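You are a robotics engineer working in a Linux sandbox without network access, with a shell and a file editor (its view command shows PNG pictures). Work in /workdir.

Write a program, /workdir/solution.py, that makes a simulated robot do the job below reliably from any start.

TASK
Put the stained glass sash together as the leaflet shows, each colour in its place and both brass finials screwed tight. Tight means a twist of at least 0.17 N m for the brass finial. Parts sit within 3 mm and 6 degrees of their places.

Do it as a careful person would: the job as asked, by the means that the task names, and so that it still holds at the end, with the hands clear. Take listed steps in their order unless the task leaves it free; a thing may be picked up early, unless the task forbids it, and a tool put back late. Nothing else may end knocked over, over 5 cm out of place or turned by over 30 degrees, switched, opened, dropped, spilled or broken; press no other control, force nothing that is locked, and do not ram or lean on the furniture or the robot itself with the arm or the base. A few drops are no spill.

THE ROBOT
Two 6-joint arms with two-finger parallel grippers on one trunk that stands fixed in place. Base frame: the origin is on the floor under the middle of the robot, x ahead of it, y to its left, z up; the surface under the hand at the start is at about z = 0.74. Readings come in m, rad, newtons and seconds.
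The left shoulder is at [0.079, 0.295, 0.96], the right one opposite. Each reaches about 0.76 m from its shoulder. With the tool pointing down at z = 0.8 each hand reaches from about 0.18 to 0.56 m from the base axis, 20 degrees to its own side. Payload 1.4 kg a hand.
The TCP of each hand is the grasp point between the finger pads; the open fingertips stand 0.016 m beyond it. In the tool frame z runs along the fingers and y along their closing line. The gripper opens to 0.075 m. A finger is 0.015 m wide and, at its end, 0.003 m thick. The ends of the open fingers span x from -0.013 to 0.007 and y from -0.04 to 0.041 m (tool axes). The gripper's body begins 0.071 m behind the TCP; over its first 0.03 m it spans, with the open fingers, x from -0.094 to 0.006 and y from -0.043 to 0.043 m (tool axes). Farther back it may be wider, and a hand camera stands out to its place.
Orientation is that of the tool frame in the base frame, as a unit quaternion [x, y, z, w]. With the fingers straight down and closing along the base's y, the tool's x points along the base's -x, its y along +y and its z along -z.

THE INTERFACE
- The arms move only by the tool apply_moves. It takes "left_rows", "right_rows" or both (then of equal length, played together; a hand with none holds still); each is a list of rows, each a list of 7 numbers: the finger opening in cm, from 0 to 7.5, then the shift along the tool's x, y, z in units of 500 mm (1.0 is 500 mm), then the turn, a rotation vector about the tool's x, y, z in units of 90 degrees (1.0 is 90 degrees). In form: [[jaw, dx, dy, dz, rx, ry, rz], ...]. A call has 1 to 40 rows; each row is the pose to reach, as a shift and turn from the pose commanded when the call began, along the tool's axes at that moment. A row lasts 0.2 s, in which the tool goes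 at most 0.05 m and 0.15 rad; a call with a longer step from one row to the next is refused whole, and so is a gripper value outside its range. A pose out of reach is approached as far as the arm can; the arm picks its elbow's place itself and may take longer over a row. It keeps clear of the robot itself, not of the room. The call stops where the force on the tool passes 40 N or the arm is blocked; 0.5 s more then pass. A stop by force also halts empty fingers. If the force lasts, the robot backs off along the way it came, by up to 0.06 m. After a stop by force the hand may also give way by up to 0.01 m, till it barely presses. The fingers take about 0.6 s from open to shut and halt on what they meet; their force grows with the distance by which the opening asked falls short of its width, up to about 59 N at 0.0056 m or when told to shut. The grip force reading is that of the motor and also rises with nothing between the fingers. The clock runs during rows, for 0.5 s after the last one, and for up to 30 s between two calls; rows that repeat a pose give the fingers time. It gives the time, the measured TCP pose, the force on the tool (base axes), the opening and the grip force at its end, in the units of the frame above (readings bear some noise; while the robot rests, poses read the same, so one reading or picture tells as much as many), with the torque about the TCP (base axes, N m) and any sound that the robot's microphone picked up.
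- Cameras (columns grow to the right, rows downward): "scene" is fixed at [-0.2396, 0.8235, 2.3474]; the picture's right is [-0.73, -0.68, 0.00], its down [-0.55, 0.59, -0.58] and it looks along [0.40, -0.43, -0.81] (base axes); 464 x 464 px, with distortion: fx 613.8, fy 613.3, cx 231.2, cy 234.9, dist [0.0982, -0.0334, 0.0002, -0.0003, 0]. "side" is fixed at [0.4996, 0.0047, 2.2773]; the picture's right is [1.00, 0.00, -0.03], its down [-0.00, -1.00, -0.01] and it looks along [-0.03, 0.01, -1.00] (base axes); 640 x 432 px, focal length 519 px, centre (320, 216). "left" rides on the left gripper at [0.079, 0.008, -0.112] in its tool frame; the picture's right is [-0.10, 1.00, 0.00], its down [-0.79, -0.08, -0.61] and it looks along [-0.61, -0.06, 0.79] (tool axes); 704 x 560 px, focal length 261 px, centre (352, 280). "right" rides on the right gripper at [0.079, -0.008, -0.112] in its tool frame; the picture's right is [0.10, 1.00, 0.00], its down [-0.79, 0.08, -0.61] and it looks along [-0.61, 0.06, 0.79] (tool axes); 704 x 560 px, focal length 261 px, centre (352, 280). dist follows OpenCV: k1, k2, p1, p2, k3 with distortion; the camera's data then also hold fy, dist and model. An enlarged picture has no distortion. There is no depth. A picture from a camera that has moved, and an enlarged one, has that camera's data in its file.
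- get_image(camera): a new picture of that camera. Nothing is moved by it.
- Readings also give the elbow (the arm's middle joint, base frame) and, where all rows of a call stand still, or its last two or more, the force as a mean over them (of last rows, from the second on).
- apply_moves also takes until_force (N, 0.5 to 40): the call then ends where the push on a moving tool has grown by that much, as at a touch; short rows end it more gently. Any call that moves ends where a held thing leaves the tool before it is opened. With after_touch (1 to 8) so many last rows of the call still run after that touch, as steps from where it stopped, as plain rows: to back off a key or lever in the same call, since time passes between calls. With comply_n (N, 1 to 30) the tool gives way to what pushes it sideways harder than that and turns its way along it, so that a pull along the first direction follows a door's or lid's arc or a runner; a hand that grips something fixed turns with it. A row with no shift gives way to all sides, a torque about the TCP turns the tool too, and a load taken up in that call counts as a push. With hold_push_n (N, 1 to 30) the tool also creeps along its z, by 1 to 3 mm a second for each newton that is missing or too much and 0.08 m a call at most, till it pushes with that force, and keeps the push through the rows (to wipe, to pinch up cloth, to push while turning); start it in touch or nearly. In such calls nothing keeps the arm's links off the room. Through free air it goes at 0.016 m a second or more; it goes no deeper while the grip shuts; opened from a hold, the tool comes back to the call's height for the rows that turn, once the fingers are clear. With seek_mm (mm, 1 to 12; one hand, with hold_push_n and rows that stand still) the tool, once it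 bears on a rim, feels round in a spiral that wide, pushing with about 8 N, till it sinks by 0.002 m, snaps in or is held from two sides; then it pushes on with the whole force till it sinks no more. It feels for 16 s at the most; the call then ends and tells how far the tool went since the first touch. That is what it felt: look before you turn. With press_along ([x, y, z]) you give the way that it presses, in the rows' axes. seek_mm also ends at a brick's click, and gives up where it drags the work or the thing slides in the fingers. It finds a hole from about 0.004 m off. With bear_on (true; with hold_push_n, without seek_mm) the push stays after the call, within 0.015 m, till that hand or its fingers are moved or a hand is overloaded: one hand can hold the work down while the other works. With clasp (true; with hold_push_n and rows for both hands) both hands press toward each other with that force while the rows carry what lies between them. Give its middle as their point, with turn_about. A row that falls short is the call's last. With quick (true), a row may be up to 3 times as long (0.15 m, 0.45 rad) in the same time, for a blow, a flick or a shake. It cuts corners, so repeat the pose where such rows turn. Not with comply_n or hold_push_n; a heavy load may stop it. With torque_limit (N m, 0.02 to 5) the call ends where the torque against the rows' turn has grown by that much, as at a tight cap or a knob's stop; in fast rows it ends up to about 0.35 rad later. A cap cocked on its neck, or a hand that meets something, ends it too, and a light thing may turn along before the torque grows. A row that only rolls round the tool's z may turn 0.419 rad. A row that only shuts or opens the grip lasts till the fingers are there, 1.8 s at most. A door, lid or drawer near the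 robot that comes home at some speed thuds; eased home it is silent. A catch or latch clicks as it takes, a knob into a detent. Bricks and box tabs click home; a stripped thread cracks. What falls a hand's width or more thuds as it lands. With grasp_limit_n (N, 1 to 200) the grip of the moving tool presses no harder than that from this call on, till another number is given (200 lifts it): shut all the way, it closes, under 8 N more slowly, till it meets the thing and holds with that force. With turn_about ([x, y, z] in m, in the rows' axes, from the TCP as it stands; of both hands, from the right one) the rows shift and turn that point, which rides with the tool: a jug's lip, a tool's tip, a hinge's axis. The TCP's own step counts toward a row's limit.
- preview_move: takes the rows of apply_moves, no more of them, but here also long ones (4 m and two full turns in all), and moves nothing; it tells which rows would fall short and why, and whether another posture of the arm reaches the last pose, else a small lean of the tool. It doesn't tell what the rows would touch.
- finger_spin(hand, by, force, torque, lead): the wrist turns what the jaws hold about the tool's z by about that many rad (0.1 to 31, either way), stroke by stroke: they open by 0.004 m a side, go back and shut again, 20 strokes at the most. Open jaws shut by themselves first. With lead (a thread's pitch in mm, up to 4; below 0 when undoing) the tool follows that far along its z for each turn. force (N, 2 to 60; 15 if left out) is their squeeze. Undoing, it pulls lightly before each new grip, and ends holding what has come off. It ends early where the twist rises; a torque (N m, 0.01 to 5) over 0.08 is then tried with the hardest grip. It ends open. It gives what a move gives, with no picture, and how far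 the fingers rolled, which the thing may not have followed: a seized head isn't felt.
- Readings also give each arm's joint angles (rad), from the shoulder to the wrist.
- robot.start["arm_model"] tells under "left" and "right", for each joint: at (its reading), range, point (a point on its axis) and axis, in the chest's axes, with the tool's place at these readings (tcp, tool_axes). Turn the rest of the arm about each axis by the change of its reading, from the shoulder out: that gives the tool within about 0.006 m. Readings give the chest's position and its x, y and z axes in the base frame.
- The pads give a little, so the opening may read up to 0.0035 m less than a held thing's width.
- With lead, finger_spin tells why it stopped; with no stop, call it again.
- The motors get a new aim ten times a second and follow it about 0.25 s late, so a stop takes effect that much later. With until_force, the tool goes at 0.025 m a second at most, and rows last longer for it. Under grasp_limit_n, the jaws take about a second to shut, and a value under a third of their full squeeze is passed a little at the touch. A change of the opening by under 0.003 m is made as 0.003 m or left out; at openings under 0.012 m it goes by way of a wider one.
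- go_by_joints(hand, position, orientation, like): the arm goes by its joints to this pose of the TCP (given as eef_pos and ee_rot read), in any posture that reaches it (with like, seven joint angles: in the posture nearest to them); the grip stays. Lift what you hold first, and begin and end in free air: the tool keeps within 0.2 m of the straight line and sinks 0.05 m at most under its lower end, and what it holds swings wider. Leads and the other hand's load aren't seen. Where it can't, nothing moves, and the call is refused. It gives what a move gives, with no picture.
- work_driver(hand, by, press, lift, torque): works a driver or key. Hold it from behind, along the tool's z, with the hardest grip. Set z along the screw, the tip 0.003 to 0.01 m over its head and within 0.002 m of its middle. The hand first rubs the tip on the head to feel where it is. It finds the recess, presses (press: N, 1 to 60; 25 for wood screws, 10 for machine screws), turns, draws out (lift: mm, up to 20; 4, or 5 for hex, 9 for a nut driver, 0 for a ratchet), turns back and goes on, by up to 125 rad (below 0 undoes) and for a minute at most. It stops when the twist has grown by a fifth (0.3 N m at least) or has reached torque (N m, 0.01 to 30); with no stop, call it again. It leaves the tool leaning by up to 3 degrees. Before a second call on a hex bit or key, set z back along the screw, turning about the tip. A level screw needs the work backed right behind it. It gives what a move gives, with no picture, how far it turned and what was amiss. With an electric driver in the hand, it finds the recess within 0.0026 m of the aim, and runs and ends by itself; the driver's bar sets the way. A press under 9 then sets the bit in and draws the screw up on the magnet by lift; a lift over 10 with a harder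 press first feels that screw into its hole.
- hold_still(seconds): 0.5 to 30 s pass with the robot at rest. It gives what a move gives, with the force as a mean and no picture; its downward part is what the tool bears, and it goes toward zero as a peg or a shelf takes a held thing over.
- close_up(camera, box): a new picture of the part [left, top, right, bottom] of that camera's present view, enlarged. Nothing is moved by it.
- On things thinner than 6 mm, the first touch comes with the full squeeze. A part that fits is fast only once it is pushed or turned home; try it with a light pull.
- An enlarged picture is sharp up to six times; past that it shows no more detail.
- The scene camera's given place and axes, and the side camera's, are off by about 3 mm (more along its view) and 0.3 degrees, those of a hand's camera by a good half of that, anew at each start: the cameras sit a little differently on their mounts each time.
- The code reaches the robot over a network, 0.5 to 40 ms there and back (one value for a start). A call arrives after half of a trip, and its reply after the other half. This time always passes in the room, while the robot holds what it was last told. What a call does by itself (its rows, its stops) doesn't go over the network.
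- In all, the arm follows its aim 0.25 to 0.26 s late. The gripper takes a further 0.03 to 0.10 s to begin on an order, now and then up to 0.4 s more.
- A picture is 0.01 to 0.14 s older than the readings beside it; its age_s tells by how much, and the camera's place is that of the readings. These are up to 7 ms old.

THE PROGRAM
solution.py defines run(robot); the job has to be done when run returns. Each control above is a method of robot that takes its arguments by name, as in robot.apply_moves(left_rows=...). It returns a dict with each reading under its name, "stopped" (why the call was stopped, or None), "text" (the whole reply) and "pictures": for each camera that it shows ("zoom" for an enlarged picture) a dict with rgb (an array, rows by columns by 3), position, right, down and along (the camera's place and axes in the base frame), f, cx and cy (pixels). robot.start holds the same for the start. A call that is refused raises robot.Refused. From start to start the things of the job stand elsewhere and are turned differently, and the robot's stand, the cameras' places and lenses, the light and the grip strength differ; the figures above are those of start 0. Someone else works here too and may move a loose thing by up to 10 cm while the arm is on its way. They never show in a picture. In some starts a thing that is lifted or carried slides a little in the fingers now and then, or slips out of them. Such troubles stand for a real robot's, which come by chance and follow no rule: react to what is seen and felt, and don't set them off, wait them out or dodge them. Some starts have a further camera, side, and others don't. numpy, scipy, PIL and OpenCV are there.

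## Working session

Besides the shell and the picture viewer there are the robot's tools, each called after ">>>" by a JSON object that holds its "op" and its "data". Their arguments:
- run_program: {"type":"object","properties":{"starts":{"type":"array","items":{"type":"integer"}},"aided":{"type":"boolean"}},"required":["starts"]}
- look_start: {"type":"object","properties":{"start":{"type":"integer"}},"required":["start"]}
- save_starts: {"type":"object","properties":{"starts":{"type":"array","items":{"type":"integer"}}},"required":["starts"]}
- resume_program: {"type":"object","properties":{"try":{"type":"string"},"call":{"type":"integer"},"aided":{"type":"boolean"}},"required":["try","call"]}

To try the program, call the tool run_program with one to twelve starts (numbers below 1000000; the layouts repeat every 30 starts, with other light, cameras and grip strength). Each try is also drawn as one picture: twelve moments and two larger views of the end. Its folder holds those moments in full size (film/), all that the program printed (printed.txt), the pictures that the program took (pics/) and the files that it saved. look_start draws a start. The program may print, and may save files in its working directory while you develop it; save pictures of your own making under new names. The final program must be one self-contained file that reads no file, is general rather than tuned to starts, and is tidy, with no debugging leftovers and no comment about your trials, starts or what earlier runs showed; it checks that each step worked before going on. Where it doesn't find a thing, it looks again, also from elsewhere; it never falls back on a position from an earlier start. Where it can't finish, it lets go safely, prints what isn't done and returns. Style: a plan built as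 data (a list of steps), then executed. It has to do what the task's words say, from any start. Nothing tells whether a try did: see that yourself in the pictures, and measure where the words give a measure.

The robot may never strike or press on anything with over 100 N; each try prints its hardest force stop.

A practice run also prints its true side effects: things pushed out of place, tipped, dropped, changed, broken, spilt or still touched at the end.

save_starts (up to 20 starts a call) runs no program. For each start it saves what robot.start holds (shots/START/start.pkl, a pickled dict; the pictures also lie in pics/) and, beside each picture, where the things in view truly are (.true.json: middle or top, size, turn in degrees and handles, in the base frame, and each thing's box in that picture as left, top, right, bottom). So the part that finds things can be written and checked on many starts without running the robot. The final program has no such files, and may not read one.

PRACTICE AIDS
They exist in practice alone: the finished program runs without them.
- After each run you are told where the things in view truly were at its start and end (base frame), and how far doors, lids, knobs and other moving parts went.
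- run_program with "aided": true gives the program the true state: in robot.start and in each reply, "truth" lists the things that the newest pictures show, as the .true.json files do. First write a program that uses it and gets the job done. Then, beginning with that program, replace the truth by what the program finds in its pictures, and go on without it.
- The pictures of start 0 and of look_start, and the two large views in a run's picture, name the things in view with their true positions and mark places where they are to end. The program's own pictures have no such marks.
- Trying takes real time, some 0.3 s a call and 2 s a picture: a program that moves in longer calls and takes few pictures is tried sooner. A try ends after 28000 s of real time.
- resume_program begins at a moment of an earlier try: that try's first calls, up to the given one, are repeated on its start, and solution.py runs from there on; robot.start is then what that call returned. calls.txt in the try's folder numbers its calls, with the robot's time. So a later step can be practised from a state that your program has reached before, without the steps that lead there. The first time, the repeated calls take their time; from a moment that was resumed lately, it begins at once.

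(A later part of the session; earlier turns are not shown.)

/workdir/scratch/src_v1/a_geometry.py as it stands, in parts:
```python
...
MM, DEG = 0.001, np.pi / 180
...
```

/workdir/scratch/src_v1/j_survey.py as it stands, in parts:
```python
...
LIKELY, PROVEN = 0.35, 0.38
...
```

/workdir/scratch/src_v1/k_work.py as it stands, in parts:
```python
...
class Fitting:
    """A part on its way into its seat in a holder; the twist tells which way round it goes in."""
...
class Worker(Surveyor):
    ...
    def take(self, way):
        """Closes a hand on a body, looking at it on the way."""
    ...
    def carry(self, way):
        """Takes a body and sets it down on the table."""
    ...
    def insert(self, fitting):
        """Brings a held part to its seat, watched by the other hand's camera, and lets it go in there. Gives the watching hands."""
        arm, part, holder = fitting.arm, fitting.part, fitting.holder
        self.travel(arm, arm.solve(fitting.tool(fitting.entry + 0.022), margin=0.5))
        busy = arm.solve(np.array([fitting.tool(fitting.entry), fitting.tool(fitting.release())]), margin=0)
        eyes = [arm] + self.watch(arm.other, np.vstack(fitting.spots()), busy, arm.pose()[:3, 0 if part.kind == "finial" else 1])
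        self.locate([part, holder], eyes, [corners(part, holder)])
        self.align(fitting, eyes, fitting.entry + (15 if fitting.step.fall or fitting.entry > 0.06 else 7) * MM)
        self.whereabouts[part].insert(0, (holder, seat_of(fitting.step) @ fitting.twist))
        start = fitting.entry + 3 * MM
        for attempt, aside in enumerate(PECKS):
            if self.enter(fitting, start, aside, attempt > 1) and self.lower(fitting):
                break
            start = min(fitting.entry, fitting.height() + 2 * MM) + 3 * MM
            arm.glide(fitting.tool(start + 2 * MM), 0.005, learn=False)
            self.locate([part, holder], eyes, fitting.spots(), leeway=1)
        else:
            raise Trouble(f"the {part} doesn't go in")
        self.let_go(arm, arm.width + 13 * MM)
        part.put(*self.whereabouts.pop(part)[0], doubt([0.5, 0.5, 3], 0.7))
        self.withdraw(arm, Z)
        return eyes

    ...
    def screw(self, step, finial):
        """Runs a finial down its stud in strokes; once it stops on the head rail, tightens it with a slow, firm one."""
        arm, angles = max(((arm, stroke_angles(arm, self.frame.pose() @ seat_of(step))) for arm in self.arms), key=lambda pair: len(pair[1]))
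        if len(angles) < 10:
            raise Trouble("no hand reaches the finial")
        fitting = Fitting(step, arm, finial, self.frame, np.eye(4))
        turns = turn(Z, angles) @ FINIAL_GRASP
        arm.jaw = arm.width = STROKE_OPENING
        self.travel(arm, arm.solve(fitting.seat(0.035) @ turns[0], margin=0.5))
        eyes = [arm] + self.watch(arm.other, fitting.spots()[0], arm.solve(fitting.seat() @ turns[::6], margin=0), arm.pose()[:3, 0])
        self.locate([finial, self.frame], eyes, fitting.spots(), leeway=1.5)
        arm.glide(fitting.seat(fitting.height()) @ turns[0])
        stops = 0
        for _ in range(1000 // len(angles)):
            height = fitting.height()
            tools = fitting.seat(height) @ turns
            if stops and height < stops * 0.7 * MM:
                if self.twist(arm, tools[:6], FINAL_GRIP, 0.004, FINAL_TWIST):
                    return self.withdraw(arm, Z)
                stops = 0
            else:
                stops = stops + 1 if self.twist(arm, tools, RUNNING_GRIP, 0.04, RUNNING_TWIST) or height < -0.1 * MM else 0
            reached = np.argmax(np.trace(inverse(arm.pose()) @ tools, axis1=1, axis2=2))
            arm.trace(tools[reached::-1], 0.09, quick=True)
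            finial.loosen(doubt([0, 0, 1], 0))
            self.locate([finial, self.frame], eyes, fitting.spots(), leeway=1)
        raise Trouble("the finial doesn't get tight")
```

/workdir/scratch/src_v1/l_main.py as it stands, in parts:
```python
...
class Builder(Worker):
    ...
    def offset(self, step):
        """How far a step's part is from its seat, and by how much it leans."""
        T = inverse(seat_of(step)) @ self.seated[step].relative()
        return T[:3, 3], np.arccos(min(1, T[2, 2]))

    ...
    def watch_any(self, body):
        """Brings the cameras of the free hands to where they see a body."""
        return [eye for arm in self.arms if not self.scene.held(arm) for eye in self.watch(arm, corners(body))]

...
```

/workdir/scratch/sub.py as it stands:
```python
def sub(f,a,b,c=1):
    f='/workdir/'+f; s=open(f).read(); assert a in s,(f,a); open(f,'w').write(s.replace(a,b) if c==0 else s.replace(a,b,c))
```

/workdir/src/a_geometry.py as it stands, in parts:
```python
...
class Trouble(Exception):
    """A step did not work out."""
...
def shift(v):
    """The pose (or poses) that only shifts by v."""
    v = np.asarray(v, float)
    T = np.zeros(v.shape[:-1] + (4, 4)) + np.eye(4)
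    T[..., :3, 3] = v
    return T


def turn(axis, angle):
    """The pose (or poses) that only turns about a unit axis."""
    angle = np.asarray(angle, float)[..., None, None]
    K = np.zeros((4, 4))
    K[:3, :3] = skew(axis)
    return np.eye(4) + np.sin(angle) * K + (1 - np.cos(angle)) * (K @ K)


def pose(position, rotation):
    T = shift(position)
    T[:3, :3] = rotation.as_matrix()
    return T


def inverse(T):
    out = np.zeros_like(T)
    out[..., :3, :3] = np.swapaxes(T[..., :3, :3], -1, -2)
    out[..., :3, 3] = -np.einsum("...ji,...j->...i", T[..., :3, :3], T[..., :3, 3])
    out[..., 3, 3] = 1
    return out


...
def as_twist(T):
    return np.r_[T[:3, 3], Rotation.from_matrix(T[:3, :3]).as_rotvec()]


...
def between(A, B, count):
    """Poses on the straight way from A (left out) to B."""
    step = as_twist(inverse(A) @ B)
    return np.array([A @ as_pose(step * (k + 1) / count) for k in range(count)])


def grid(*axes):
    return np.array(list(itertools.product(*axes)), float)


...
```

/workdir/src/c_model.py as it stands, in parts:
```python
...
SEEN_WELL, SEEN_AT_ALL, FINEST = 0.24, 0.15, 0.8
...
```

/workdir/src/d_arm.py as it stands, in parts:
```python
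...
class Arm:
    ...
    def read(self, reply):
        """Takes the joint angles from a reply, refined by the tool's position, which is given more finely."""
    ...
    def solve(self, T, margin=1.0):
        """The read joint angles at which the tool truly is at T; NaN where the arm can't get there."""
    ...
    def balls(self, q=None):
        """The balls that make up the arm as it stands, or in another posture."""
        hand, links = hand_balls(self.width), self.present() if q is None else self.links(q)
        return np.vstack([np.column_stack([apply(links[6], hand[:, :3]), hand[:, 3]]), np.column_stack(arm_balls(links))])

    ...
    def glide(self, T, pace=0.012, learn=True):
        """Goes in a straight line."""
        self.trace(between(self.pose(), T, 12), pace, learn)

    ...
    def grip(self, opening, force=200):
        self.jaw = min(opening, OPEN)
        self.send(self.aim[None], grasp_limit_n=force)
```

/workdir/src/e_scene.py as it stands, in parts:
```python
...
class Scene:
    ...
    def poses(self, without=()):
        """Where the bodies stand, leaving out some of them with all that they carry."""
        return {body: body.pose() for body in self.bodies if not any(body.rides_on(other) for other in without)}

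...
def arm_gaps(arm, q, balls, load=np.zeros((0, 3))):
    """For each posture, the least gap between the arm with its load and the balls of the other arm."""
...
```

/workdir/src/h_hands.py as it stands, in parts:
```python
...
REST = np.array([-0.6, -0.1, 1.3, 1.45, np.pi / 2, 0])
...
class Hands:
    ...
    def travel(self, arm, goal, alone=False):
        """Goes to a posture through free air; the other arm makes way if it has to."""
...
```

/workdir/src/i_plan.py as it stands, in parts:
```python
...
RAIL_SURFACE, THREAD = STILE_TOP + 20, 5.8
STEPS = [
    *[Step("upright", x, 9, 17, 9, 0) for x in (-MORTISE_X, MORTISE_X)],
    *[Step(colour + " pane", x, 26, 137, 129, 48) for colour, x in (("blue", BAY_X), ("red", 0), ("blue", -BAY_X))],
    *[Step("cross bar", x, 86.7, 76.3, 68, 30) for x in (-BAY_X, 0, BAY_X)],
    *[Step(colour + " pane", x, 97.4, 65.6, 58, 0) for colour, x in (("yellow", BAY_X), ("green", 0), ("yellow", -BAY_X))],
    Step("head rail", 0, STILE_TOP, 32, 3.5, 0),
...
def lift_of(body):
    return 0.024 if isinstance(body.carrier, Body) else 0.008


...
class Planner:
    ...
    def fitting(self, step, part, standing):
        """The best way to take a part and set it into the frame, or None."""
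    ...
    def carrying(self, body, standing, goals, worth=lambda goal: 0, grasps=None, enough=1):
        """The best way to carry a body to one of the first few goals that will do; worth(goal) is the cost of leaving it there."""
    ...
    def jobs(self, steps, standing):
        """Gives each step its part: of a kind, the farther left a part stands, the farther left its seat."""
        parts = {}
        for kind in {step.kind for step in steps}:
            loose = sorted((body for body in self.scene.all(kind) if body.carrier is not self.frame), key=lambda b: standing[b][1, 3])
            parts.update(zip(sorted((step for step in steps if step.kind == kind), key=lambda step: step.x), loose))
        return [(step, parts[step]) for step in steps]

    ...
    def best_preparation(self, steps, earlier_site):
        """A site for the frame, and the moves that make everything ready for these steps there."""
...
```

```bash
cd /workdir && cat src/l_main.py dev/trace.py dev/full.py dev/build.sh
```

```text
# ---------------------------------------------------------------------------------------------------------------------
# The job: its tasks, what is done when one of them fails, and the plan.

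Task = namedtuple("Task", "words action arguments")
ATTEMPTS = 8


class Builder(Worker):
    def __init__(self, robot):
        super().__init__(robot)
        self.site, self.seated = np.eye(4), {}

    def prepare(self):
        """Brings the frame to where the hands reach all its seats, and the parts to where they can be taken."""
        self.site, moves = self.planner.best_preparation(self.site)
        for move in moves:
            self.carry(move)

    def fetch(self, step):
        """The way to take a step's part and set it in; where there is none, a part is moved first."""
        for _ in range(5):
            standing = self.scene.poses()
            first = self.planner.jobs([s for s in STEPS if s not in self.seated], standing)[0][1]
            parts = sorted((part for part in self.scene.all(step.kind) if part.carrier is not self.frame), key=lambda part: part is not first)
            way = next(filter(None, (self.planner.fitting(step, part, standing) for part in parts)), None)
            if way:
                return way
            errand = next(filter(None, (self.planner.errand(step, part, standing, standing) for part in parts)), None)
            if np.abs(self.frame.pose() - self.site)[:2].max() > 0.04:
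                errand = self.planner.carrying(self.frame, standing, self.site[None], lambda goal: 0) or errand
            if not errand:
                break
            self.carry(errand)
        raise Trouble(f"no hand can bring a {step.kind} to its seat")

    def offset(self, step):
        """How far a step's part is from its seat, and by how much it leans."""
        T = inverse(seat_of(step)) @ self.seated[step].relative()
        return T[:3, 3], np.arccos(min(1, T[2, 2]))

    def install(self, step):
        """Sets a part into the frame and sees that it sits there."""
        if step in self.seated and self.seated[step].carrier is self.frame:
            eyes = self.watch_any(self.seated[step])
        else:
            self.seated.pop(step, None)
            way = self.fetch(step)
            arm, part, lift, twist = way.arm, way.body, lift_of(way.body), way.goal
            self.take(way)
            arm.glide(shift(lift * Z) @ arm.pose(), 0.008, learn=False)
            if part.kind == "finial":
                part.put(arm, part.relative() @ way.grasp.poses @ inverse(FINIAL_GRASP), doubt(1, 1))
                twist = turn(Z, np.median(stroke_angles(arm, self.frame.pose() @ seat_of(step))))
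            self.seated[step] = part
            eyes = self.insert(Fitting(step, arm, part, self.frame, twist))
        part = self.seated[step]
        self.locate([part], eyes, leeway=1.5)
        way, lean = self.offset(step)
        if np.linalg.norm(way * [1, 1, 0]) > 2.5 * MM or way[2] > (step.inside if part.kind == "finial" else 2.5) * MM or lean > 5 * DEG:
            raise Trouble(f"the {part} doesn't sit in its place")

    def tighten(self, step):
        self.screw(step, self.seated[step])

    def tidy(self):
        """Puts the racks back where they stood, and clears the hands."""
        for rack in [body for body in self.origins if body.kind == "rack"]:
            home = self.origins[rack][1]
            away = as_twist(inverse(home) @ rack.pose())
            if np.linalg.norm(away[:3]) > 0.035 or abs(away[5]) > 22 * DEG:
                x, y, yaw = grid(*[np.arange(-0.024, 0.025, 0.008)] * 2, (0, -0.2, 0.2)).T
                goals = (home @ shift(np.column_stack([x, y, 0 * x])) @ turn(Z, yaw))[np.argsort(np.hypot(x, y) + 0.03 * np.abs(yaw))[:90]]
                way = self.planner.carrying(rack, self.scene.poses(), goals, lambda goal: 0, enough=1)
                if not way:
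                    raise Trouble("no hand can put the rack back")
                self.carry(way)
        for arm in self.arms:
            self.travel(arm, REST)

    def watch_any(self, body):
        """Brings the cameras of the free hands to where they see a body."""
        return [eye for arm in self.arms if not self.scene.held(arm) for eye in self.watch(arm, corners(body))]

    def put_away(self, arm, body):
        """Gets rid of what a hand holds: back into its holder, or onto the table."""
        holder, local = self.whereabouts[body][-1]
        if body.kind in LEVEL_LOADS:
            return self.set_down(arm, at_rest(body.kind, body.pose()) @ inverse(body.relative()), arm.width + 16 * MM)
        self.extract(arm, body)
        if holder:
            self.insert(Fitting(Step(body.kind, 0, 0, 15, 7, 0), arm, body, holder, local))
        else:
            self.travel(arm, arm.solve(shift(0.02 * Z) @ local @ inverse(body.relative()), margin=0.3))
            self.set_down(arm, local @ inverse(body.relative()), arm.width + 16 * MM)

    def extract(self, arm, body):
        """Lifts a held part straight up till it is free."""
        lifts = shift(np.arange(0.005, 0.17, 0.005)[:, None] * Z)
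        free = gaps(apply(lifts @ body.pose(), body.shape.skin), 0, self.scene.poses([body])) > 8 * MM
        arm.trace((lifts @ arm.pose())[:free.argmax() + 1], 0.008, learn=False)

    def refind(self, body, places):
        """Looks for a body in the places where it may be, and failing that all over the table."""
        for carrier, local in places:
            body.put(carrier, local, doubt(1, 1) if carrier else table_doubt(local, 1, 1))
            eyes = self.watch_any(body)
            try:
                if eyes:
                    return self.locate([body], eyes, leeway=1.5, needed=PROVEN / (SEEN_AT_ALL if body.kind == "finial" else SEEN_WELL))
            except Lost:
                pass
        self.lose(body)

    def recover(self, trouble):
        """Empties and frees the hands, and finds again what has been moved or dropped."""
        lost = {}
        if isinstance(trouble, Lost) and not isinstance(trouble.body.carrier, Arm):
            lost = {body: [(body.carrier, body.relative())] for body in (trouble.body.carrier, trouble.body) if body}
        for arm in self.arms:
            body = self.scene.held(arm)
            if body:
                arm.grip(0, 12 if body.kind == "rack" else 200)
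                if arm.width > EMPTY:
                    self.put_away(arm, body)
                    continue
                arm.burden, lost[body] = [], self.whereabouts.pop(body)
                body.put(*lost[body][-1], doubt(1, 1))
            if hand_gaps(arm, arm.q[None], 0, self.scene.poses())[0] < 0.012:
                arm.grip(max(arm.jaw, arm.width + 10 * MM * (arm.jaw == 0)))
                self.withdraw(arm, way_out(arm.pose()))
        for body, places in lost.items():
            if body in self.scene.bodies:
                self.refind(body, places)
        self.look_round(0, True)

    def achieve(self, task):
        """Tries a task, and again after each failure has been dealt with. Tells whether it got done."""
        trouble = None
        for attempt in range(ATTEMPTS):
            try:
                if trouble:
                    self.recover(trouble)
                self.planner.variety = 0.4 * attempt
                task.action(self, *task.arguments)
                return True
            except (Trouble, ValueError, IndexError) as failure:
                trouble = failure
                print(f"Couldn't {task.words} yet: {trouble}.")
        return False

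    def give_up(self):
        """Lets go of what is still held and clears the hands, as far as that can be done safely."""
        self.missing = []
        self.achieve(Task("empty the hands", Builder.recover, [None]))
        self.achieve(PLAN[-1])


PLAN = [
    Task("find the parts", Builder.survey, []),
    Task("bring the frame and the parts in reach", Builder.prepare, []),
    *[Task(f"set in the {step.kind} at {step.x} mm", Builder.install, [step]) for step in STEPS if step.kind != "finial"],
    *[Task(f"{words} the finial at {step.x} mm", action, [step]) for step in STEPS if step.kind == "finial"
      for words, action in (("put on", Builder.install), ("tighten", Builder.tighten))],
    Task("put the racks back and clear the hands", Builder.tidy, []),
]


def run(robot):
    builder = Builder(robot)
    for number, task in enumerate(PLAN):
        if not builder.achieve(task):
            builder.give_up()
            print("Not done:", "; ".join(task.words for task in PLAN[number:]))
            return
    print("The sash is put together and both finials are tight.")
import io,traceback,functools
LOG=open('log.txt','w') if 'Stub' not in globals() else sys.stdout
SAVE_OVERLAYS=False
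class Counted:
    def __init__(s,robot,n=0): s.__dict__.update(robot=robot,n=n,start=robot.start,Refused=robot.Refused,t=0,last=None)
    def __getattr__(s,name):
        f=getattr(s.robot,name)
        def call(**k):
            s.n+=1; w=time.time(); r=f(**k); s.t=r.get('t',s.t); s.last=r; a=STATS.setdefault(name,[0,0,0]); a[0]+=1; a[1]+=round(time.time()-w,2); a[2]+=len(k.get('left_rows') or k.get('right_rows') or [])
            txt=r.get('text','')
            extra=[l for l in txt.split('\n') if not l.startswith(('t:','left_','right_','chest ')) and l.strip() and 'joints allow' not in l] if name not in ('get_image','close_up') else []
            if extra: log('   !',name,' | '.join(extra)[:400])
            return r
        return call
STATS={}; ROBOT=[None]; T0=time.time()
def log(*a): print('[%d %.0fs w%.0f]'%(ROBOT[0].n,ROBOT[0].t,time.time()-T0),*a,file=LOG,flush=True)
class Pk(pickle.Pickler):
    def persistent_id(s,o):
        if o is ROBOT[0]: return 'robot'
        if isinstance(o,np.ndarray) and o.dtype==np.uint8 and o.ndim==3: return ('png',cv2.imencode('.jpg',o,[cv2.IMWRITE_JPEG_QUALITY,97])[1].tobytes())
        if isinstance(o,Shape): return 'shape:'+next(k for k,v in SHAPES.items() if v is o)
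        if isinstance(o,type) and globals().get(o.__name__) is o: return 'class:'+o.__name__
class Upk(pickle.Unpickler):
    def persistent_load(s,p): return cv2.imdecode(np.frombuffer(p[1],np.uint8),1) if p[0]=='png' else ROBOT[0] if p=='robot' else SHAPES[p[6:]] if p[:6]=='shape:' else globals()[p[6:]]
def dump(obj,name):
    try: Pk(open(name,'wb')).dump(obj)
    except Exception as e: log('dump failed',repr(e))
def load(name): return Upk(open(name,'rb')).load()
def wrap(cls,name):
    def deco(f):
        old=getattr(cls,name); setattr(cls,name,lambda s,*a,**k: f(old,s,*a,**k)); return f
    return deco
FITS=[]; _fit=fit
def fit(scene,views,bodies,**k):
    r=_fit(scene,views,bodies,**k); FITS.append((views,r)); return r
def in_seat(fitting): return tw(inverse(fitting.seat())@fitting.part.pose())
@wrap(Hands,'locate')
def _(old,s,bodies,arms,*a,**k):
    FITS.clear(); before=[b.pose() for b in bodies]; rel=[b.relative() for b in bodies]; ok=False
    saved=s.scene.save()
    try: r=old(s,bodies,arms,*a,**k); ok=True; return r
    finally:
        log('  look' if ok else '  LOST',''.join(a.hand[0] for a in arms),'; '.join('%s %s d%s'%(b,'/'.join('%.2f'%r.get(b,-1) for _,r in FITS),tw(inverse(T)@b.relative()).round(1)) for b,T in zip(bodies,rel)))
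        if FITS and (SAVE_OVERLAYS or not ok):
            for i,v in enumerate(FITS[0][0]): overlay(s.scene,v,'o%04d_%d.jpg'%(ROBOT[0].n,i))
        if FITS and (SAVE_OVERLAYS or not ok): dump((s.scene,saved,bodies,FITS[0][0]),'loc_%04d.pkl'%ROBOT[0].n)
@wrap(Worker,'take')
def _(old,s,way):
    log('take',way.body,way.arm,'grasp',tw(way.grasp.poses).round(0),'rough' if way.grasp.rough else '','at',way.body.centre().round(3)*100); old(s,way); log('  width %.1f force %.0f'%(way.arm.width*1000,way.arm.reply[way.arm.hand+'_gripper_force']))
@wrap(Worker,'settle')
def _(old,s,arm,target,point=FINGERTIP,*a,**k):
    n=ROBOT[0].n; m=arm.miss(target,point); old(s,arm,target,point,*a,**k); log('  settle',ROBOT[0].n-n,m*1000,'->',arm.miss(target,point)*1000,tw(target@inverse(arm.pose()))[3:])
def traced(name):
    @wrap(Worker,name)
    def _(old,s,fitting,*a,**k):
        saved={n:getattr(Arm,n) for n in ('steer','press','glide')}; tr=[]
        for n,f in saved.items(): setattr(Arm,n,lambda a_,*b,f=f,n=n,**c: (f(a_,*b,**c),tr.append(('' if n=='steer' else n[0].upper())+'(%.1f %.1f %.1f)'%tuple(in_seat(fitting)[:3])))[0])
        r=None
        try: r=old(s,fitting,*a,**k); return r
        finally:
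            for n,f in saved.items(): setattr(Arm,n,f)
            log('  '+name,r,' '.join(tr),in_seat(fitting)[3:].round(1))
traced('enter'); traced('lower')
def wrench(arm): return 'F',np.round(arm.reply[arm.hand+'_wrist_force'],1),'T',np.round(arm.reply[arm.hand+'_wrist_torque'],2)
@wrap(Worker,'twist')
def _(old,s,arm,tools,grip,*a):
    r=old(s,arm,tools,grip,*a); log('  twist',grip,r,'h %.1f'%((tools[0][2,3]-s.frame.pose()[2,3])/MM-183-20),'off',tw(inverse(tools[0])@arm.pose())[[0,1,2,5]].round(1)); return r
@wrap(Surveyor,'prove')
def _(old,s,t,v,T):
    r=old(s,t,v,T); b=t.group[0]
    if r or SAVE_OVERLAYS: log('  prove',b,r,(T[:2,3]*100).round(0),'/'.join('%.0f'%(100*FITS[-1][1].get(x,0)) for x in t.group))
    FITS.clear(); return r
@wrap(Surveyor,'overview')
def _(old,s,arm):
    r=old(s,arm); log(' overview',arm,'%.2f'%np.median(list(FITS[-1][1].values()) or [0]),[str(g[0]) for g in s.missing]); overlay(s.scene,r[0],'v%04d.jpg'%ROBOT[0].n); FITS.clear(); return r
def xy(T): return '(%.0f,%.0f,%.0f)'%(T[0,3]*100,T[1,3]*100,np.degrees(np.arctan2(T[1,1],T[0,1]))-90)
def moves_text(moves): return ' '.join(f"{m.body.kind[:3]}{m.arm.hand[0].upper()}{'~'*int(m.grasp.rough)}{'!'*int(m.body.kind=='frame' and m.grasp.widths<.025)}" for m in moves)
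@wrap(Planner,'preparation')
def _(old,s,site,*a):
    t=time.process_time(); r=old(s,site,*a); log('site',xy(site),'bad',r[1],'%.0fs'%(time.process_time()-t),moves_text(r[0])); return r
@wrap(Worker,'carry')
def _(old,s,way): log('CARRY',way.body,'to',xy(way.goal)); old(s,way); log('  down at',xy(way.body.pose()))

RESUME=None; UPTO=99
_print=print; NOTES=[]
def print(*a,**k):
    if k: return _print(*a,**k)
    log('###',*a); e=sys.exc_info()[1]
    if e is not None:
        tb=traceback.extract_tb(e.__traceback__); log('    at',' > '.join(f.name for f in tb if f.name not in('_','<lambda>','achieve')))
        if not isinstance(e,Trouble): log(traceback.format_exc())
        if not isinstance(e,(Trouble,)) or len(NOTES)>=14: raise KeyboardInterrupt
        NOTES.append('%d:%s'%(ROBOT[0].n,str(e)[:60])); dump(BUILDER[0],'fail_%04d.pkl'%ROBOT[0].n)
BUILDER=[None]
def run(robot):
    ROBOT[0]=robot=Counted(robot)
    if RESUME: W=load(RESUME); robot.n=int(RESUME[-8:-4])
    else: W=Builder(robot); W.done=0
    BUILDER[0]=W
    try:
        while W.done<min(UPTO,len(PLAN)):
            dump(W,'state_%04d.pkl'%robot.n); log('TASK',W.done,PLAN[W.done].words)
            if not W.achieve(PLAN[W.done]): W.give_up(); break
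            W.done+=1
        dump(W,'state_%04d.pkl'%robot.n)
    except (Exception,KeyboardInterrupt) as e: log(traceback.format_exc()); NOTES.append(repr(e.__context__ or e)[:80])
    log('END',W.done,STATS,'cpu',time.process_time()); _print('done',W.done,'of',len(PLAN),'troubles',len(NOTES),NOTES[:2])
#!/bin/sh
# usage: build.sh [extra files]  -> solution.py
cd /workdir; if [ $# -eq 0 ]; then cat src/[a-z]_*.py > solution.py; else cat src/[a-z]_*.py dev/devlib.py "$@" > solution.py; fi; python -m py_compile solution.py
```

```bash
cd /workdir && cat dev/devlib.py dev/mock.py scratch/m1.py scratch/p1.py scratch/p2.py scratch/sub.py scratch/lg.sh
```

```text
import pickle,time,json,glob,os,sys
np.set_printoptions(precision=2, suppress=True, linewidth=200)
def from_truth(scene,things):
    th={(t['name'],tuple(t['centre'])):t for t in things}
    racks=[]
    for t in th.values():
        T=shift([*t['centre'][:2],TABLE_Z])@turn(Z,t['yaw']*DEG)
        k={'sash frame':'frame','cross bar':'cross bar','head rail':'head rail','yellow pane':'rack','brass finial':'finial'}.get(t['name'])
        if k=='finial': T=T@shift([-.016,0,.012])@turn(Y,np.pi/2)
        if k: scene.add(k,None,T,table_doubt(T,1,1 if k!='finial' else 5))
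    U=[t for t in th.values() if t['name']=='upright bar']
    T=shift([*np.mean([t['centre'][:2] for t in U],0),TABLE_Z])@turn(Z,U[0]['yaw']*DEG); blk=scene.add('block',None,T,table_doubt(T,1,1))
    for s in (-1,1): scene.add('upright',blk,shift([0,s*.035,.006]),doubt([.5,.5,.2],[.5,.5,1]))
    for t in th.values():
        if t['name'].endswith(' pane'):
            r=min(scene.all('rack'),key=lambda r:np.linalg.norm(r.centre()-t['centre'])); y=apply(inverse(r.pose()),[t['centre']])[0,1]
            scene.add(t['name'],r,shift([0,round(y/.06)*.06,.006]),doubt([1,.4,.2],[1.5,.1,.5]))
def overlay(scene,view,name=None,bodies=None):
    im=np.clip(255*(view.rgb/255)**0.8,0,255).astype(np.uint8).copy()
    for b in bodies or scene.bodies:
        o=Outline(view,b,scene,True)
        if len(o.rows)<3: continue
        o.probe(FINEST); o.evidence(np.zeros(6))
        for p,w,sg in zip(o.pixels,o.weights,o.signed): cv2.circle(im,(int(p[0]*16),int(p[1]*16)),12,((0,255,0) if sg else (0,255,255)) if w>.25 else (255,0,255),-1,cv2.LINE_AA,4)
    if name: cv2.imwrite(name,im[...,::-1],[cv2.IMWRITE_JPEG_QUALITY,88] if name.endswith('jpg') else [])
    return im
def tw(T): t=as_twist(T); return np.r_[t[:3]/MM,t[3:]/DEG]
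def plan_view(worlds,name,marks=()):
    ims=[]
    for title,world in worlds:
        im=np.full((420,620,3),255,np.uint8); P=lambda p:np.int32(np.c_[310-p[:,1]*500,420-(p[:,0]-.05)*500])
        for h in SIDE: cv2.circle(im,tuple(map(int,P(arm_base(h)[None])[0])),int(.53*500),(200,200,200),1)
        for b,T in world.items():
            c=tuple(map(int,COLOURS[b.shape.material][::-1])) if isinstance(b,Body) else (200,200,200)
            for h in b.shape.hulls: cv2.polylines(im,[cv2.convexHull(P(apply(T,h.points)))],True,(255,0,255) if b in marks else c,1)
        cv2.putText(im,title,(5,15),0,.5,(0,0,0)); ims.append(im)
    while len(ims)%3: ims.append(ims[0]*0)
    cv2.imwrite(name,np.vstack([np.hstack(ims[i:i+3]) for i in range(0,len(ims),3)]))
class Mock:
    class Refused(Exception): pass
    def __init__(s,n):
        s.start=pickle.load(open(f'/workdir/shots/{n}/start.pkl','rb')); s.start['truth']=things(n)
        s.q={h:np.delete(s.start[h+'_joint angles'],2) for h in SIDE}; s.w={h:.075 for h in SIDE}; s.calls=0; s.rows=0; s.pics=0; s.width_of=lambda h:0.02
    def reply(s,**k):
        s.calls+=1; r=dict(stopped=None,text='',t=0,**k)
        for h in SIDE:
            r[h+'_joint angles']=np.insert(s.q[h],2,0).tolist(); r[h+'_eef_pos']=chain(h,s.q[h])[6,:3,3].tolist(); r[h+'_grip_width']=s.w[h]
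            r[h+'_gripper_force']=0; r[h+'_mean force']=r[h+'_wrist_force']=r[h+'_wrist_torque']=[0,0,0]
        return r
    def apply_moves(s,left_rows=None,right_rows=None,**k):
        for h,rows in (('left',left_rows),('right',right_rows)):
            if rows is None: continue
            assert 1<=len(rows)<=40; T0=chain(h,s.q[h])[6]; P=T0; s.rows+=len(rows)
            for r in rows:
                assert 0<=r[0]<=7.5
                T=T0@as_pose(np.array(r[1:])*np.repeat([.5,np.pi/2],3)); d=as_twist(inverse(P)@T); P=T
                d=d/(3 if k.get("quick") else 1); assert np.linalg.norm(d[:3])<=.05 and (np.linalg.norm(d[3:])<=.15 or np.linalg.norm(d[3:5])<1e-3 and abs(d[5])<.419),d
            s.q[h]=joints_for(h,T); assert not np.isnan(s.q[h]).any(); s.w[h]=r[0]/100 if r[0]>0 else s.width_of(h)
        return s.reply()
    def go_by_joints(s,hand,position,orientation,like): s.q[hand]=joints_for(hand,pose(position,Rotation.from_quat(orientation))); return s.reply()
    def hold_still(s,seconds): return s.reply()
    def finger_spin(s,**k): r=s.reply(); r['stopped']='tight'; return r
    def get_image(s,camera): s.pics+=1; return s.reply(pictures={camera:s.start['pictures'][camera]})
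    def close_up(s,camera,box): s.pics+=1; return s.reply(pictures={'zoom':s.start['pictures'][camera]})
def fit(scene,views,bodies,**k): return {b:.6 for b in bodies}
def overlay(*a,**k): pass
FRICTION*=1e-3
exec(open('/workdir/scratch/lib2.py').read()); os.makedirs('/tmp/mock',exist_ok=True); os.chdir('/tmp/mock')
for f in ['/workdir/dev/mock.py','/workdir/dev/trace.py','/workdir/dev/full.py']: exec(compile(open(f).read(),f,'exec'))
def dump(*a): pass
@wrap(Worker,'take')
def _(old,s,way): m.width_of=lambda h: float(way.grasp.widths); old(s,way)
@wrap(Worker,'twist')
def _(old,s,arm,*a): m.width_of=lambda h:.024; old(s,arm,*a); return True
def survey(s):
    from_truth(s.scene,things(START)); s.missing=[]; s.frame=s.planner.frame=s.scene.all('frame')[0]
    for a in s.arms: s.travel(a,REST)
PLAN[0]=PLAN[0]._replace(action=survey)
for START in map(int,sys.argv[1:]):
    m=Mock(START); NOTES.clear(); t=time.time(); run(m); _print('RESULT',START,m.calls,m.rows,m.pics,'%.0fs'%(time.time()-t))
exec(open('/workdir/scratch/lib3.py').read())
falls={}
def log(*a): print(s,*a,flush=True)
for s in map(int,sys.argv[1:]):
    sc=Scene(Stub(s)); from_truth(sc,things(s)); P=Planner(sc,sc.all('frame')[0]); P.falls=falls
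    P.best_preparation(STEPS,np.eye(4))
exec(open('/workdir/scratch/lib3.py').read())
falls={}; worlds=[]; marks=[]
def log(*a): print(s,*a,flush=True)
for s in map(int,sys.argv[1:]):
    sc=Scene(Stub(s)); from_truth(sc,things(s)); P=Planner(sc,sc.all('frame')[0]); P.falls=falls; now=sc.poses()
    site=next(x for x in P.sites(now) if P.serves(x,STEPS)); jobs=P.jobs(STEPS,now); moves,bad=P.preparation(site,jobs,now)
    tg,res=P.targets(site,jobs,now); print('  targets',[(str(b),xy(T)) for b,T in tg.items()])
    for m in moves: now=moved(now,m.body,site if m.body is P.frame else m.goal)
    later=dict(now)
    for step,part in jobs:
        if not P.fitting(step,part,later): marks.append(part); print('  stuck',step.kind,step.x,xy(now[part]))
        later[part]=site@seat_of(step)
    worlds.append((str(s),{**res,**now}))
plan_view(worlds,'/tmp/m.png',marks)
def sub(f,a,b,c=1):
    f='/workdir/'+f; s=open(f).read(); assert a in s,(f,a); open(f,'w').write(s.replace(a,b) if c==0 else s.replace(a,b,c))
#!/bin/sh
# usage: lg.sh run [from] [to]
grep -v -e '^  File' -e '^    [a-zA-Z~^]' -e '^     ' -e 'joints allow a turn.*]$' /workdir/runs/$1*/log.txt | cut -c1-${W:-230} | awk -F'[][ ]' -v a=${2:-0} -v b=${3:-99999} '{n=($2+0>0)?$2+0:n} n>=a && n<=b'
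```

View /tmp/m.png

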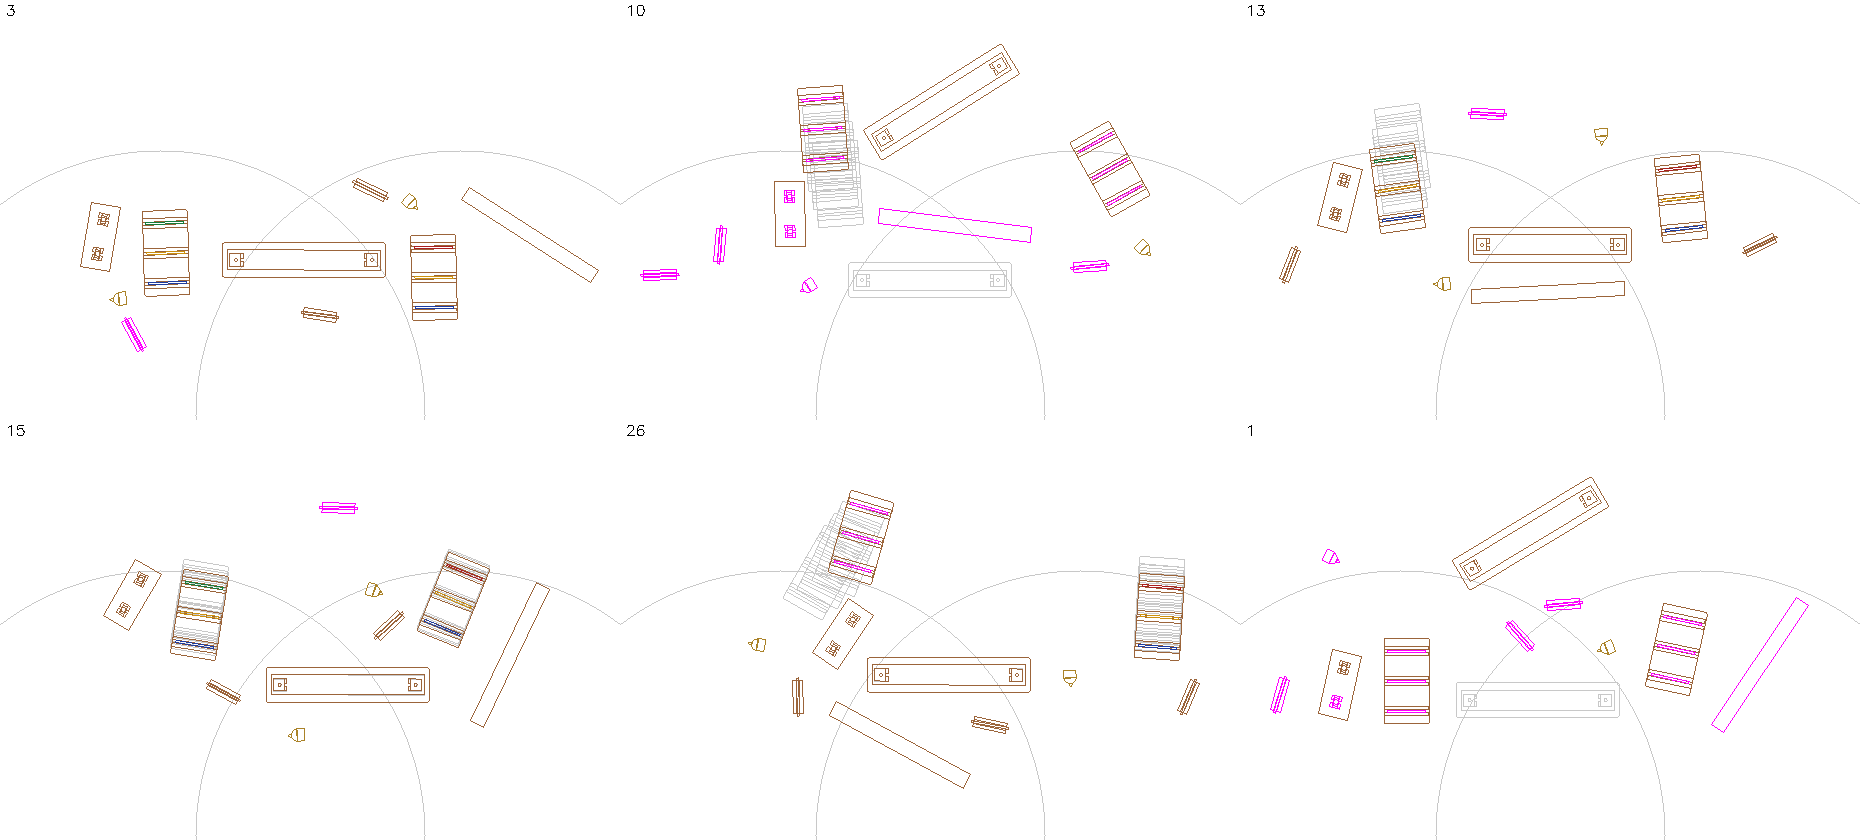

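```bash
cd /workdir && cat > /tmp/e.py <<'EOF'
exec(open('/workdir/scratch/sub.py').read())
K='src/k_work.py'; L='src/l_main.py'; I='src/i_plan.py'
sub(K,'''        arm.grip(0, 12 if body.kind == "rack" else 200)
        if not -3 * MM''','''        if body.kind == "rack":
            arm.grip(grasp.widths - 2.5 * MM * (not grasp.rough), 12)
        else:
            arm.grip(0)
        if not -3 * MM''')
sub(K,'''        self.take(way)
        tool = way.goal @ (grasp.poses''','''        if arm_gaps(arm, arm.solve(way.goal @ grasp.poses, margin=0)[None], arm.other.balls())[0] < ARMS_APART + 0.08:
            self.travel(arm.other, REST)
        self.take(way)
        tool = way.goal @ (grasp.poses''')
sub(K,'busy, arm.pose()[:3, 0 if part.kind == "finial" else 1])','busy, arm.pose()[:3, 1])')
sub(K,'fitting = Fitting(step, arm, finial, self.frame, np.eye(4))','fitting = Fitting(step._replace(z=RAIL_SURFACE), arm, finial, self.frame, np.eye(4))')
s=open('/workdir/'+L).read()
a=s.index('    def prepare(self):'); b=s.index('    def offset(self')
s=s[:a]+'''    def open_steps(self):
        return [step for step in STEPS if step not in self.seated]

    def prepare(self):
        """Brings the frame to where the hands reach its seats, and the parts to where they can be taken. Where a rough grasp
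        leaves a thing isn't known beforehand, so the rest is then planned anew."""
        for _ in range(8):
            self.site, moves = self.planner.best_preparation(self.open_steps(), self.site)
            for move in moves:
                self.carry(move)
                if move.grasp.rough:
                    break
            else:
                return

    def fetch(self, step):
        """The way to take a step's part and set it in; where there is none, things are moved first."""
        for _ in range(3):
            standing = self.scene.poses()
            parts = [part for other, part in self.planner.jobs(self.open_steps(), standing) if other.kind == step.kind]
            way = next(filter(None, (self.planner.fitting(step, part, standing) for part in parts)), None)
            if way:
                return way
            self.prepare()
        raise Trouble(f"no hand can bring a {step.kind} to its seat")

'''+s[b:]
a=s.index('            arm, part, lift, twist = way.arm'); b=s.index('        part = self.seated[step]\n')
s=s[:a]+'''            lift = lift_of(way.body)
            self.take(way)
            way.arm.glide(shift(lift * Z) @ way.arm.pose(), 0.008, learn=False)
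            self.seated[step] = way.body
            eyes = self.insert(Fitting(step, way.arm, way.body, self.frame, way.goal))
'''+s[b:]
s=s.replace('way[2] > (step.inside if part.kind == "finial" else 2.5) * MM','way[2] > 2.5 * MM')
a=s.index('    def tidy(self):'); b=s.index('    def watch_any(')
s=s[:a]+'''    def put_back(self, rack):
        """Slides a rack back to where it stood, in stages if need be."""
        home = self.origins[rack][1]
        x, y, yaw = grid(*[np.arange(-0.03, 0.031, 0.006)] * 2, (0, -0.2, 0.2)).T
        order = np.argsort(np.hypot(x, y) + 0.03 * np.abs(yaw))
        goals = (home @ shift(np.column_stack([x, y, 0 * x])) @ turn(Z, yaw))[order[np.hypot(x, y)[order] < 0.031]]
        for _ in range(4):
            away, standing = as_twist(inverse(home) @ rack.pose()), self.scene.poses()
            if np.linalg.norm(away[:3]) < 0.04 and abs(away[5]) < 24 * DEG:
                return
            way = self.planner.carrying(rack, standing, goals) or self.planner.carrying(rack, standing, between(home, rack.pose(), 8)[:5])
            if way:
                self.carry(way)
        raise Trouble("the rack isn't back in its place")

    def tidy(self):
        for rack in [body for body in self.origins if body.kind == "rack"]:
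            self.put_back(rack)
        for arm in self.arms:
            self.travel(arm, REST)

'''+s[b:]
s=s.replace('''needed=PROVEN / (SEEN_AT_ALL if body.kind == "finial" else SEEN_WELL))''','''needed=PROVEN / SEEN_WELL)''')
s=s.replace('''                arm.grip(0, 12 if body.kind == "rack" else 200)
''','''                if body.kind != "rack":
                    arm.grip(0)
''')
open('/workdir/'+L,'w').write(s)
EOF
python /tmp/e.py && cat scratch/lib2.py scratch/lib3.py && export OMP_NUM_THREADS=1 && (python scratch/m1.py 0 2 > /tmp/a.txt 2>&1 & python scratch/m1.py 4 5 > /tmp/b.txt 2>&1; wait) ; grep -h -e RESULT -e '###' -e '^done' -e Error -e CARRY -e site /tmp/a.txt /tmp/b.txt | cut -c1-200
```

```text
import glob
for f in sorted(glob.glob('/workdir/src/[a-y]_*.py'))+['/workdir/dev/devlib.py']: exec(compile(open(f).read(),f,'exec'))
class Stub:
    def __init__(s,n): s.start=pickle.load(open(f'/workdir/shots/{n}/start.pkl','rb'))
def things(n): return [t for f in glob.glob(f'/workdir/shots/{n}/pics/*.true.json') for t in json.load(open(f))['things']]
exec(open('/workdir/scratch/lib2.py').read()); os.makedirs('/tmp/mock',exist_ok=True); os.chdir('/tmp/mock')
exec(compile(open('/workdir/dev/trace.py').read(),'trace','exec'))
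class Dummy: n=0;t=0
ROBOT[0]=Dummy()
[4 0s w6] site (35,-5,90) bad 0 2s croR heaR finL racL fraR
[4 0s w6] CARRY cross bar to (42,-38,-86)
[18 0s w11] CARRY head rail to (36,-50,-40)
[33 0s w14] CARRY finial to (38,17,86)
[47 0s w15] CARRY rack to (52,30,-81)
[60 0s w17] CARRY frame to (35,-5,-90)
[663 0s w56] CARRY rack to (63,30,-81)
done 19 of 19 troubles 0 []
RESULT 0 678 3623 175 57s
[4 0s w62] site (34,1,70) bad 0 2s croR heaL finR finL fraL
[4 0s w62] CARRY cross bar to (42,-40,-228)
[18 0s w64] CARRY head rail to (26,10,-109)
[33 0s w67] CARRY finial to (35,-51,42)
[49 0s w75] CARRY finial to (33,54,-4)
[63 0s w76] CARRY frame to (34,1,-110)
done 19 of 19 troubles 0 []
RESULT 2 682 3283 173 53s
[4 0s w6] site (38,4,90) bad 0 2s croR finL racL fraL croL~
[4 0s w6] CARRY cross bar to (40,-40,-249)
[18 0s w14] CARRY finial to (35,52,-12)
[32 0s w14] CARRY rack to (52,20,-86)
[45 0s w17] CARRY frame to (38,4,-90)
[59 0s w18] CARRY cross bar to (50,-10,60)
[73 0s w18] site (39,2,-270) bad 1 0s 
[73 0s w19] site (38,4,90) bad 0 1s fraR
[73 0s w19] CARRY frame to (38,4,90)
done 19 of 19 troubles 0 []
RESULT 4 685 3338 174 53s
[4 0s w59] site (33,2,80) bad 0 1s croL~ heaR racL fraL
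[4 0s w59] CARRY cross bar to (32,56,-265)
[17 0s w62] site (33,2,80) bad 0 1s heaR racL fraL
[17 0s w62] CARRY head rail to (36,-52,-215)
[31 0s w65] CARRY rack to (52,31,-80)
[44 0s w70] CARRY frame to (33,2,-100)
[259 0s w90] site (34,1,80) bad 0 0s croL~
[259 0s w90] CARRY cross bar to (46,12,-105)
[273 0s w92] site (34,1,80) bad 0 0s 
[662 0s w102] CARRY rack to (58,31,-80)
done 19 of 19 troubles 0 []
RESULT 5 677 3452 173 49s
```

```bash
cd /workdir && export OMP_NUM_THREADS=1 && (python scratch/p1.py $(seq 0 14) > /tmp/a.txt 2>&1 & python scratch/p1.py $(seq 15 29) > /tmp/b.txt 2>&1; wait); cat /tmp/a.txt /tmp/b.txt | grep -e 'bad 0' | cut -c1-120; sh dev/build.sh dev/trace.py dev/full.py
```

```text
0 site (35,-5,90) bad 0 2s croR heaR finL racL fraR
1 site (36,2,70) bad 0 2s croR croL heaL finR fraL
2 site (34,1,70) bad 0 2s croR heaL finR finL fraL
4 site (38,4,90) bad 0 2s croR finL racL fraL croL~
5 site (33,2,80) bad 0 1s croL~ heaR racL fraL
6 site (38,1,90) bad 0 2s croR croL~ heaL finR racL fraL!
7 site (34,-0,-250) bad 0 1s croL finR fraR
8 site (37,-4,90) bad 0 2s croL~ heaL finR~ fraR
9 site (38,2,90) bad 0 2s croR croR~ heaR finL~ racR fraL
11 site (38,-0,90) bad 0 3s croR~ croL finR~ finL racL fraR croR~
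12 site (36,7,90) bad 0 2s croR heaR finR fraL!
14 site (35,-0,90) bad 0 1s croR racL fraL
16 site (39,-4,90) bad 0 2s croL~ heaL finR racL fraL
17 site (33,1,80) bad 0 2s croL heaR fraL finL~
18 site (38,4,90) bad 0 1s croR finL racL fraL
19 site (37,4,90) bad 0 2s croR heaL finL~ racL fraL
20 site (36,-6,90) bad 0 3s croR heaR finL racL racR finR~ fraR!
21 site (38,-0,90) bad 0 2s croR croL croL~ finL~ fraL
22 site (37,-3,90) bad 0 3s croR croL~ heaR finR racL fraR
23 site (39,-4,90) bad 0 2s croR~ croR finR~ finL~ fraR
24 site (37,-3,90) bad 0 2s croR~ croL~ heaL finR fraL
25 site (33,-0,90) bad 0 2s croL croR heaR finR finL fraL
27 site (33,-0,90) bad 0 2s croR heaR finR~ finL fraL
28 site (37,6,90) bad 0 3s croL croL heaR finL racL fraL
29 site (38,-0,90) bad 0 2s croR croL heaR fraL
```

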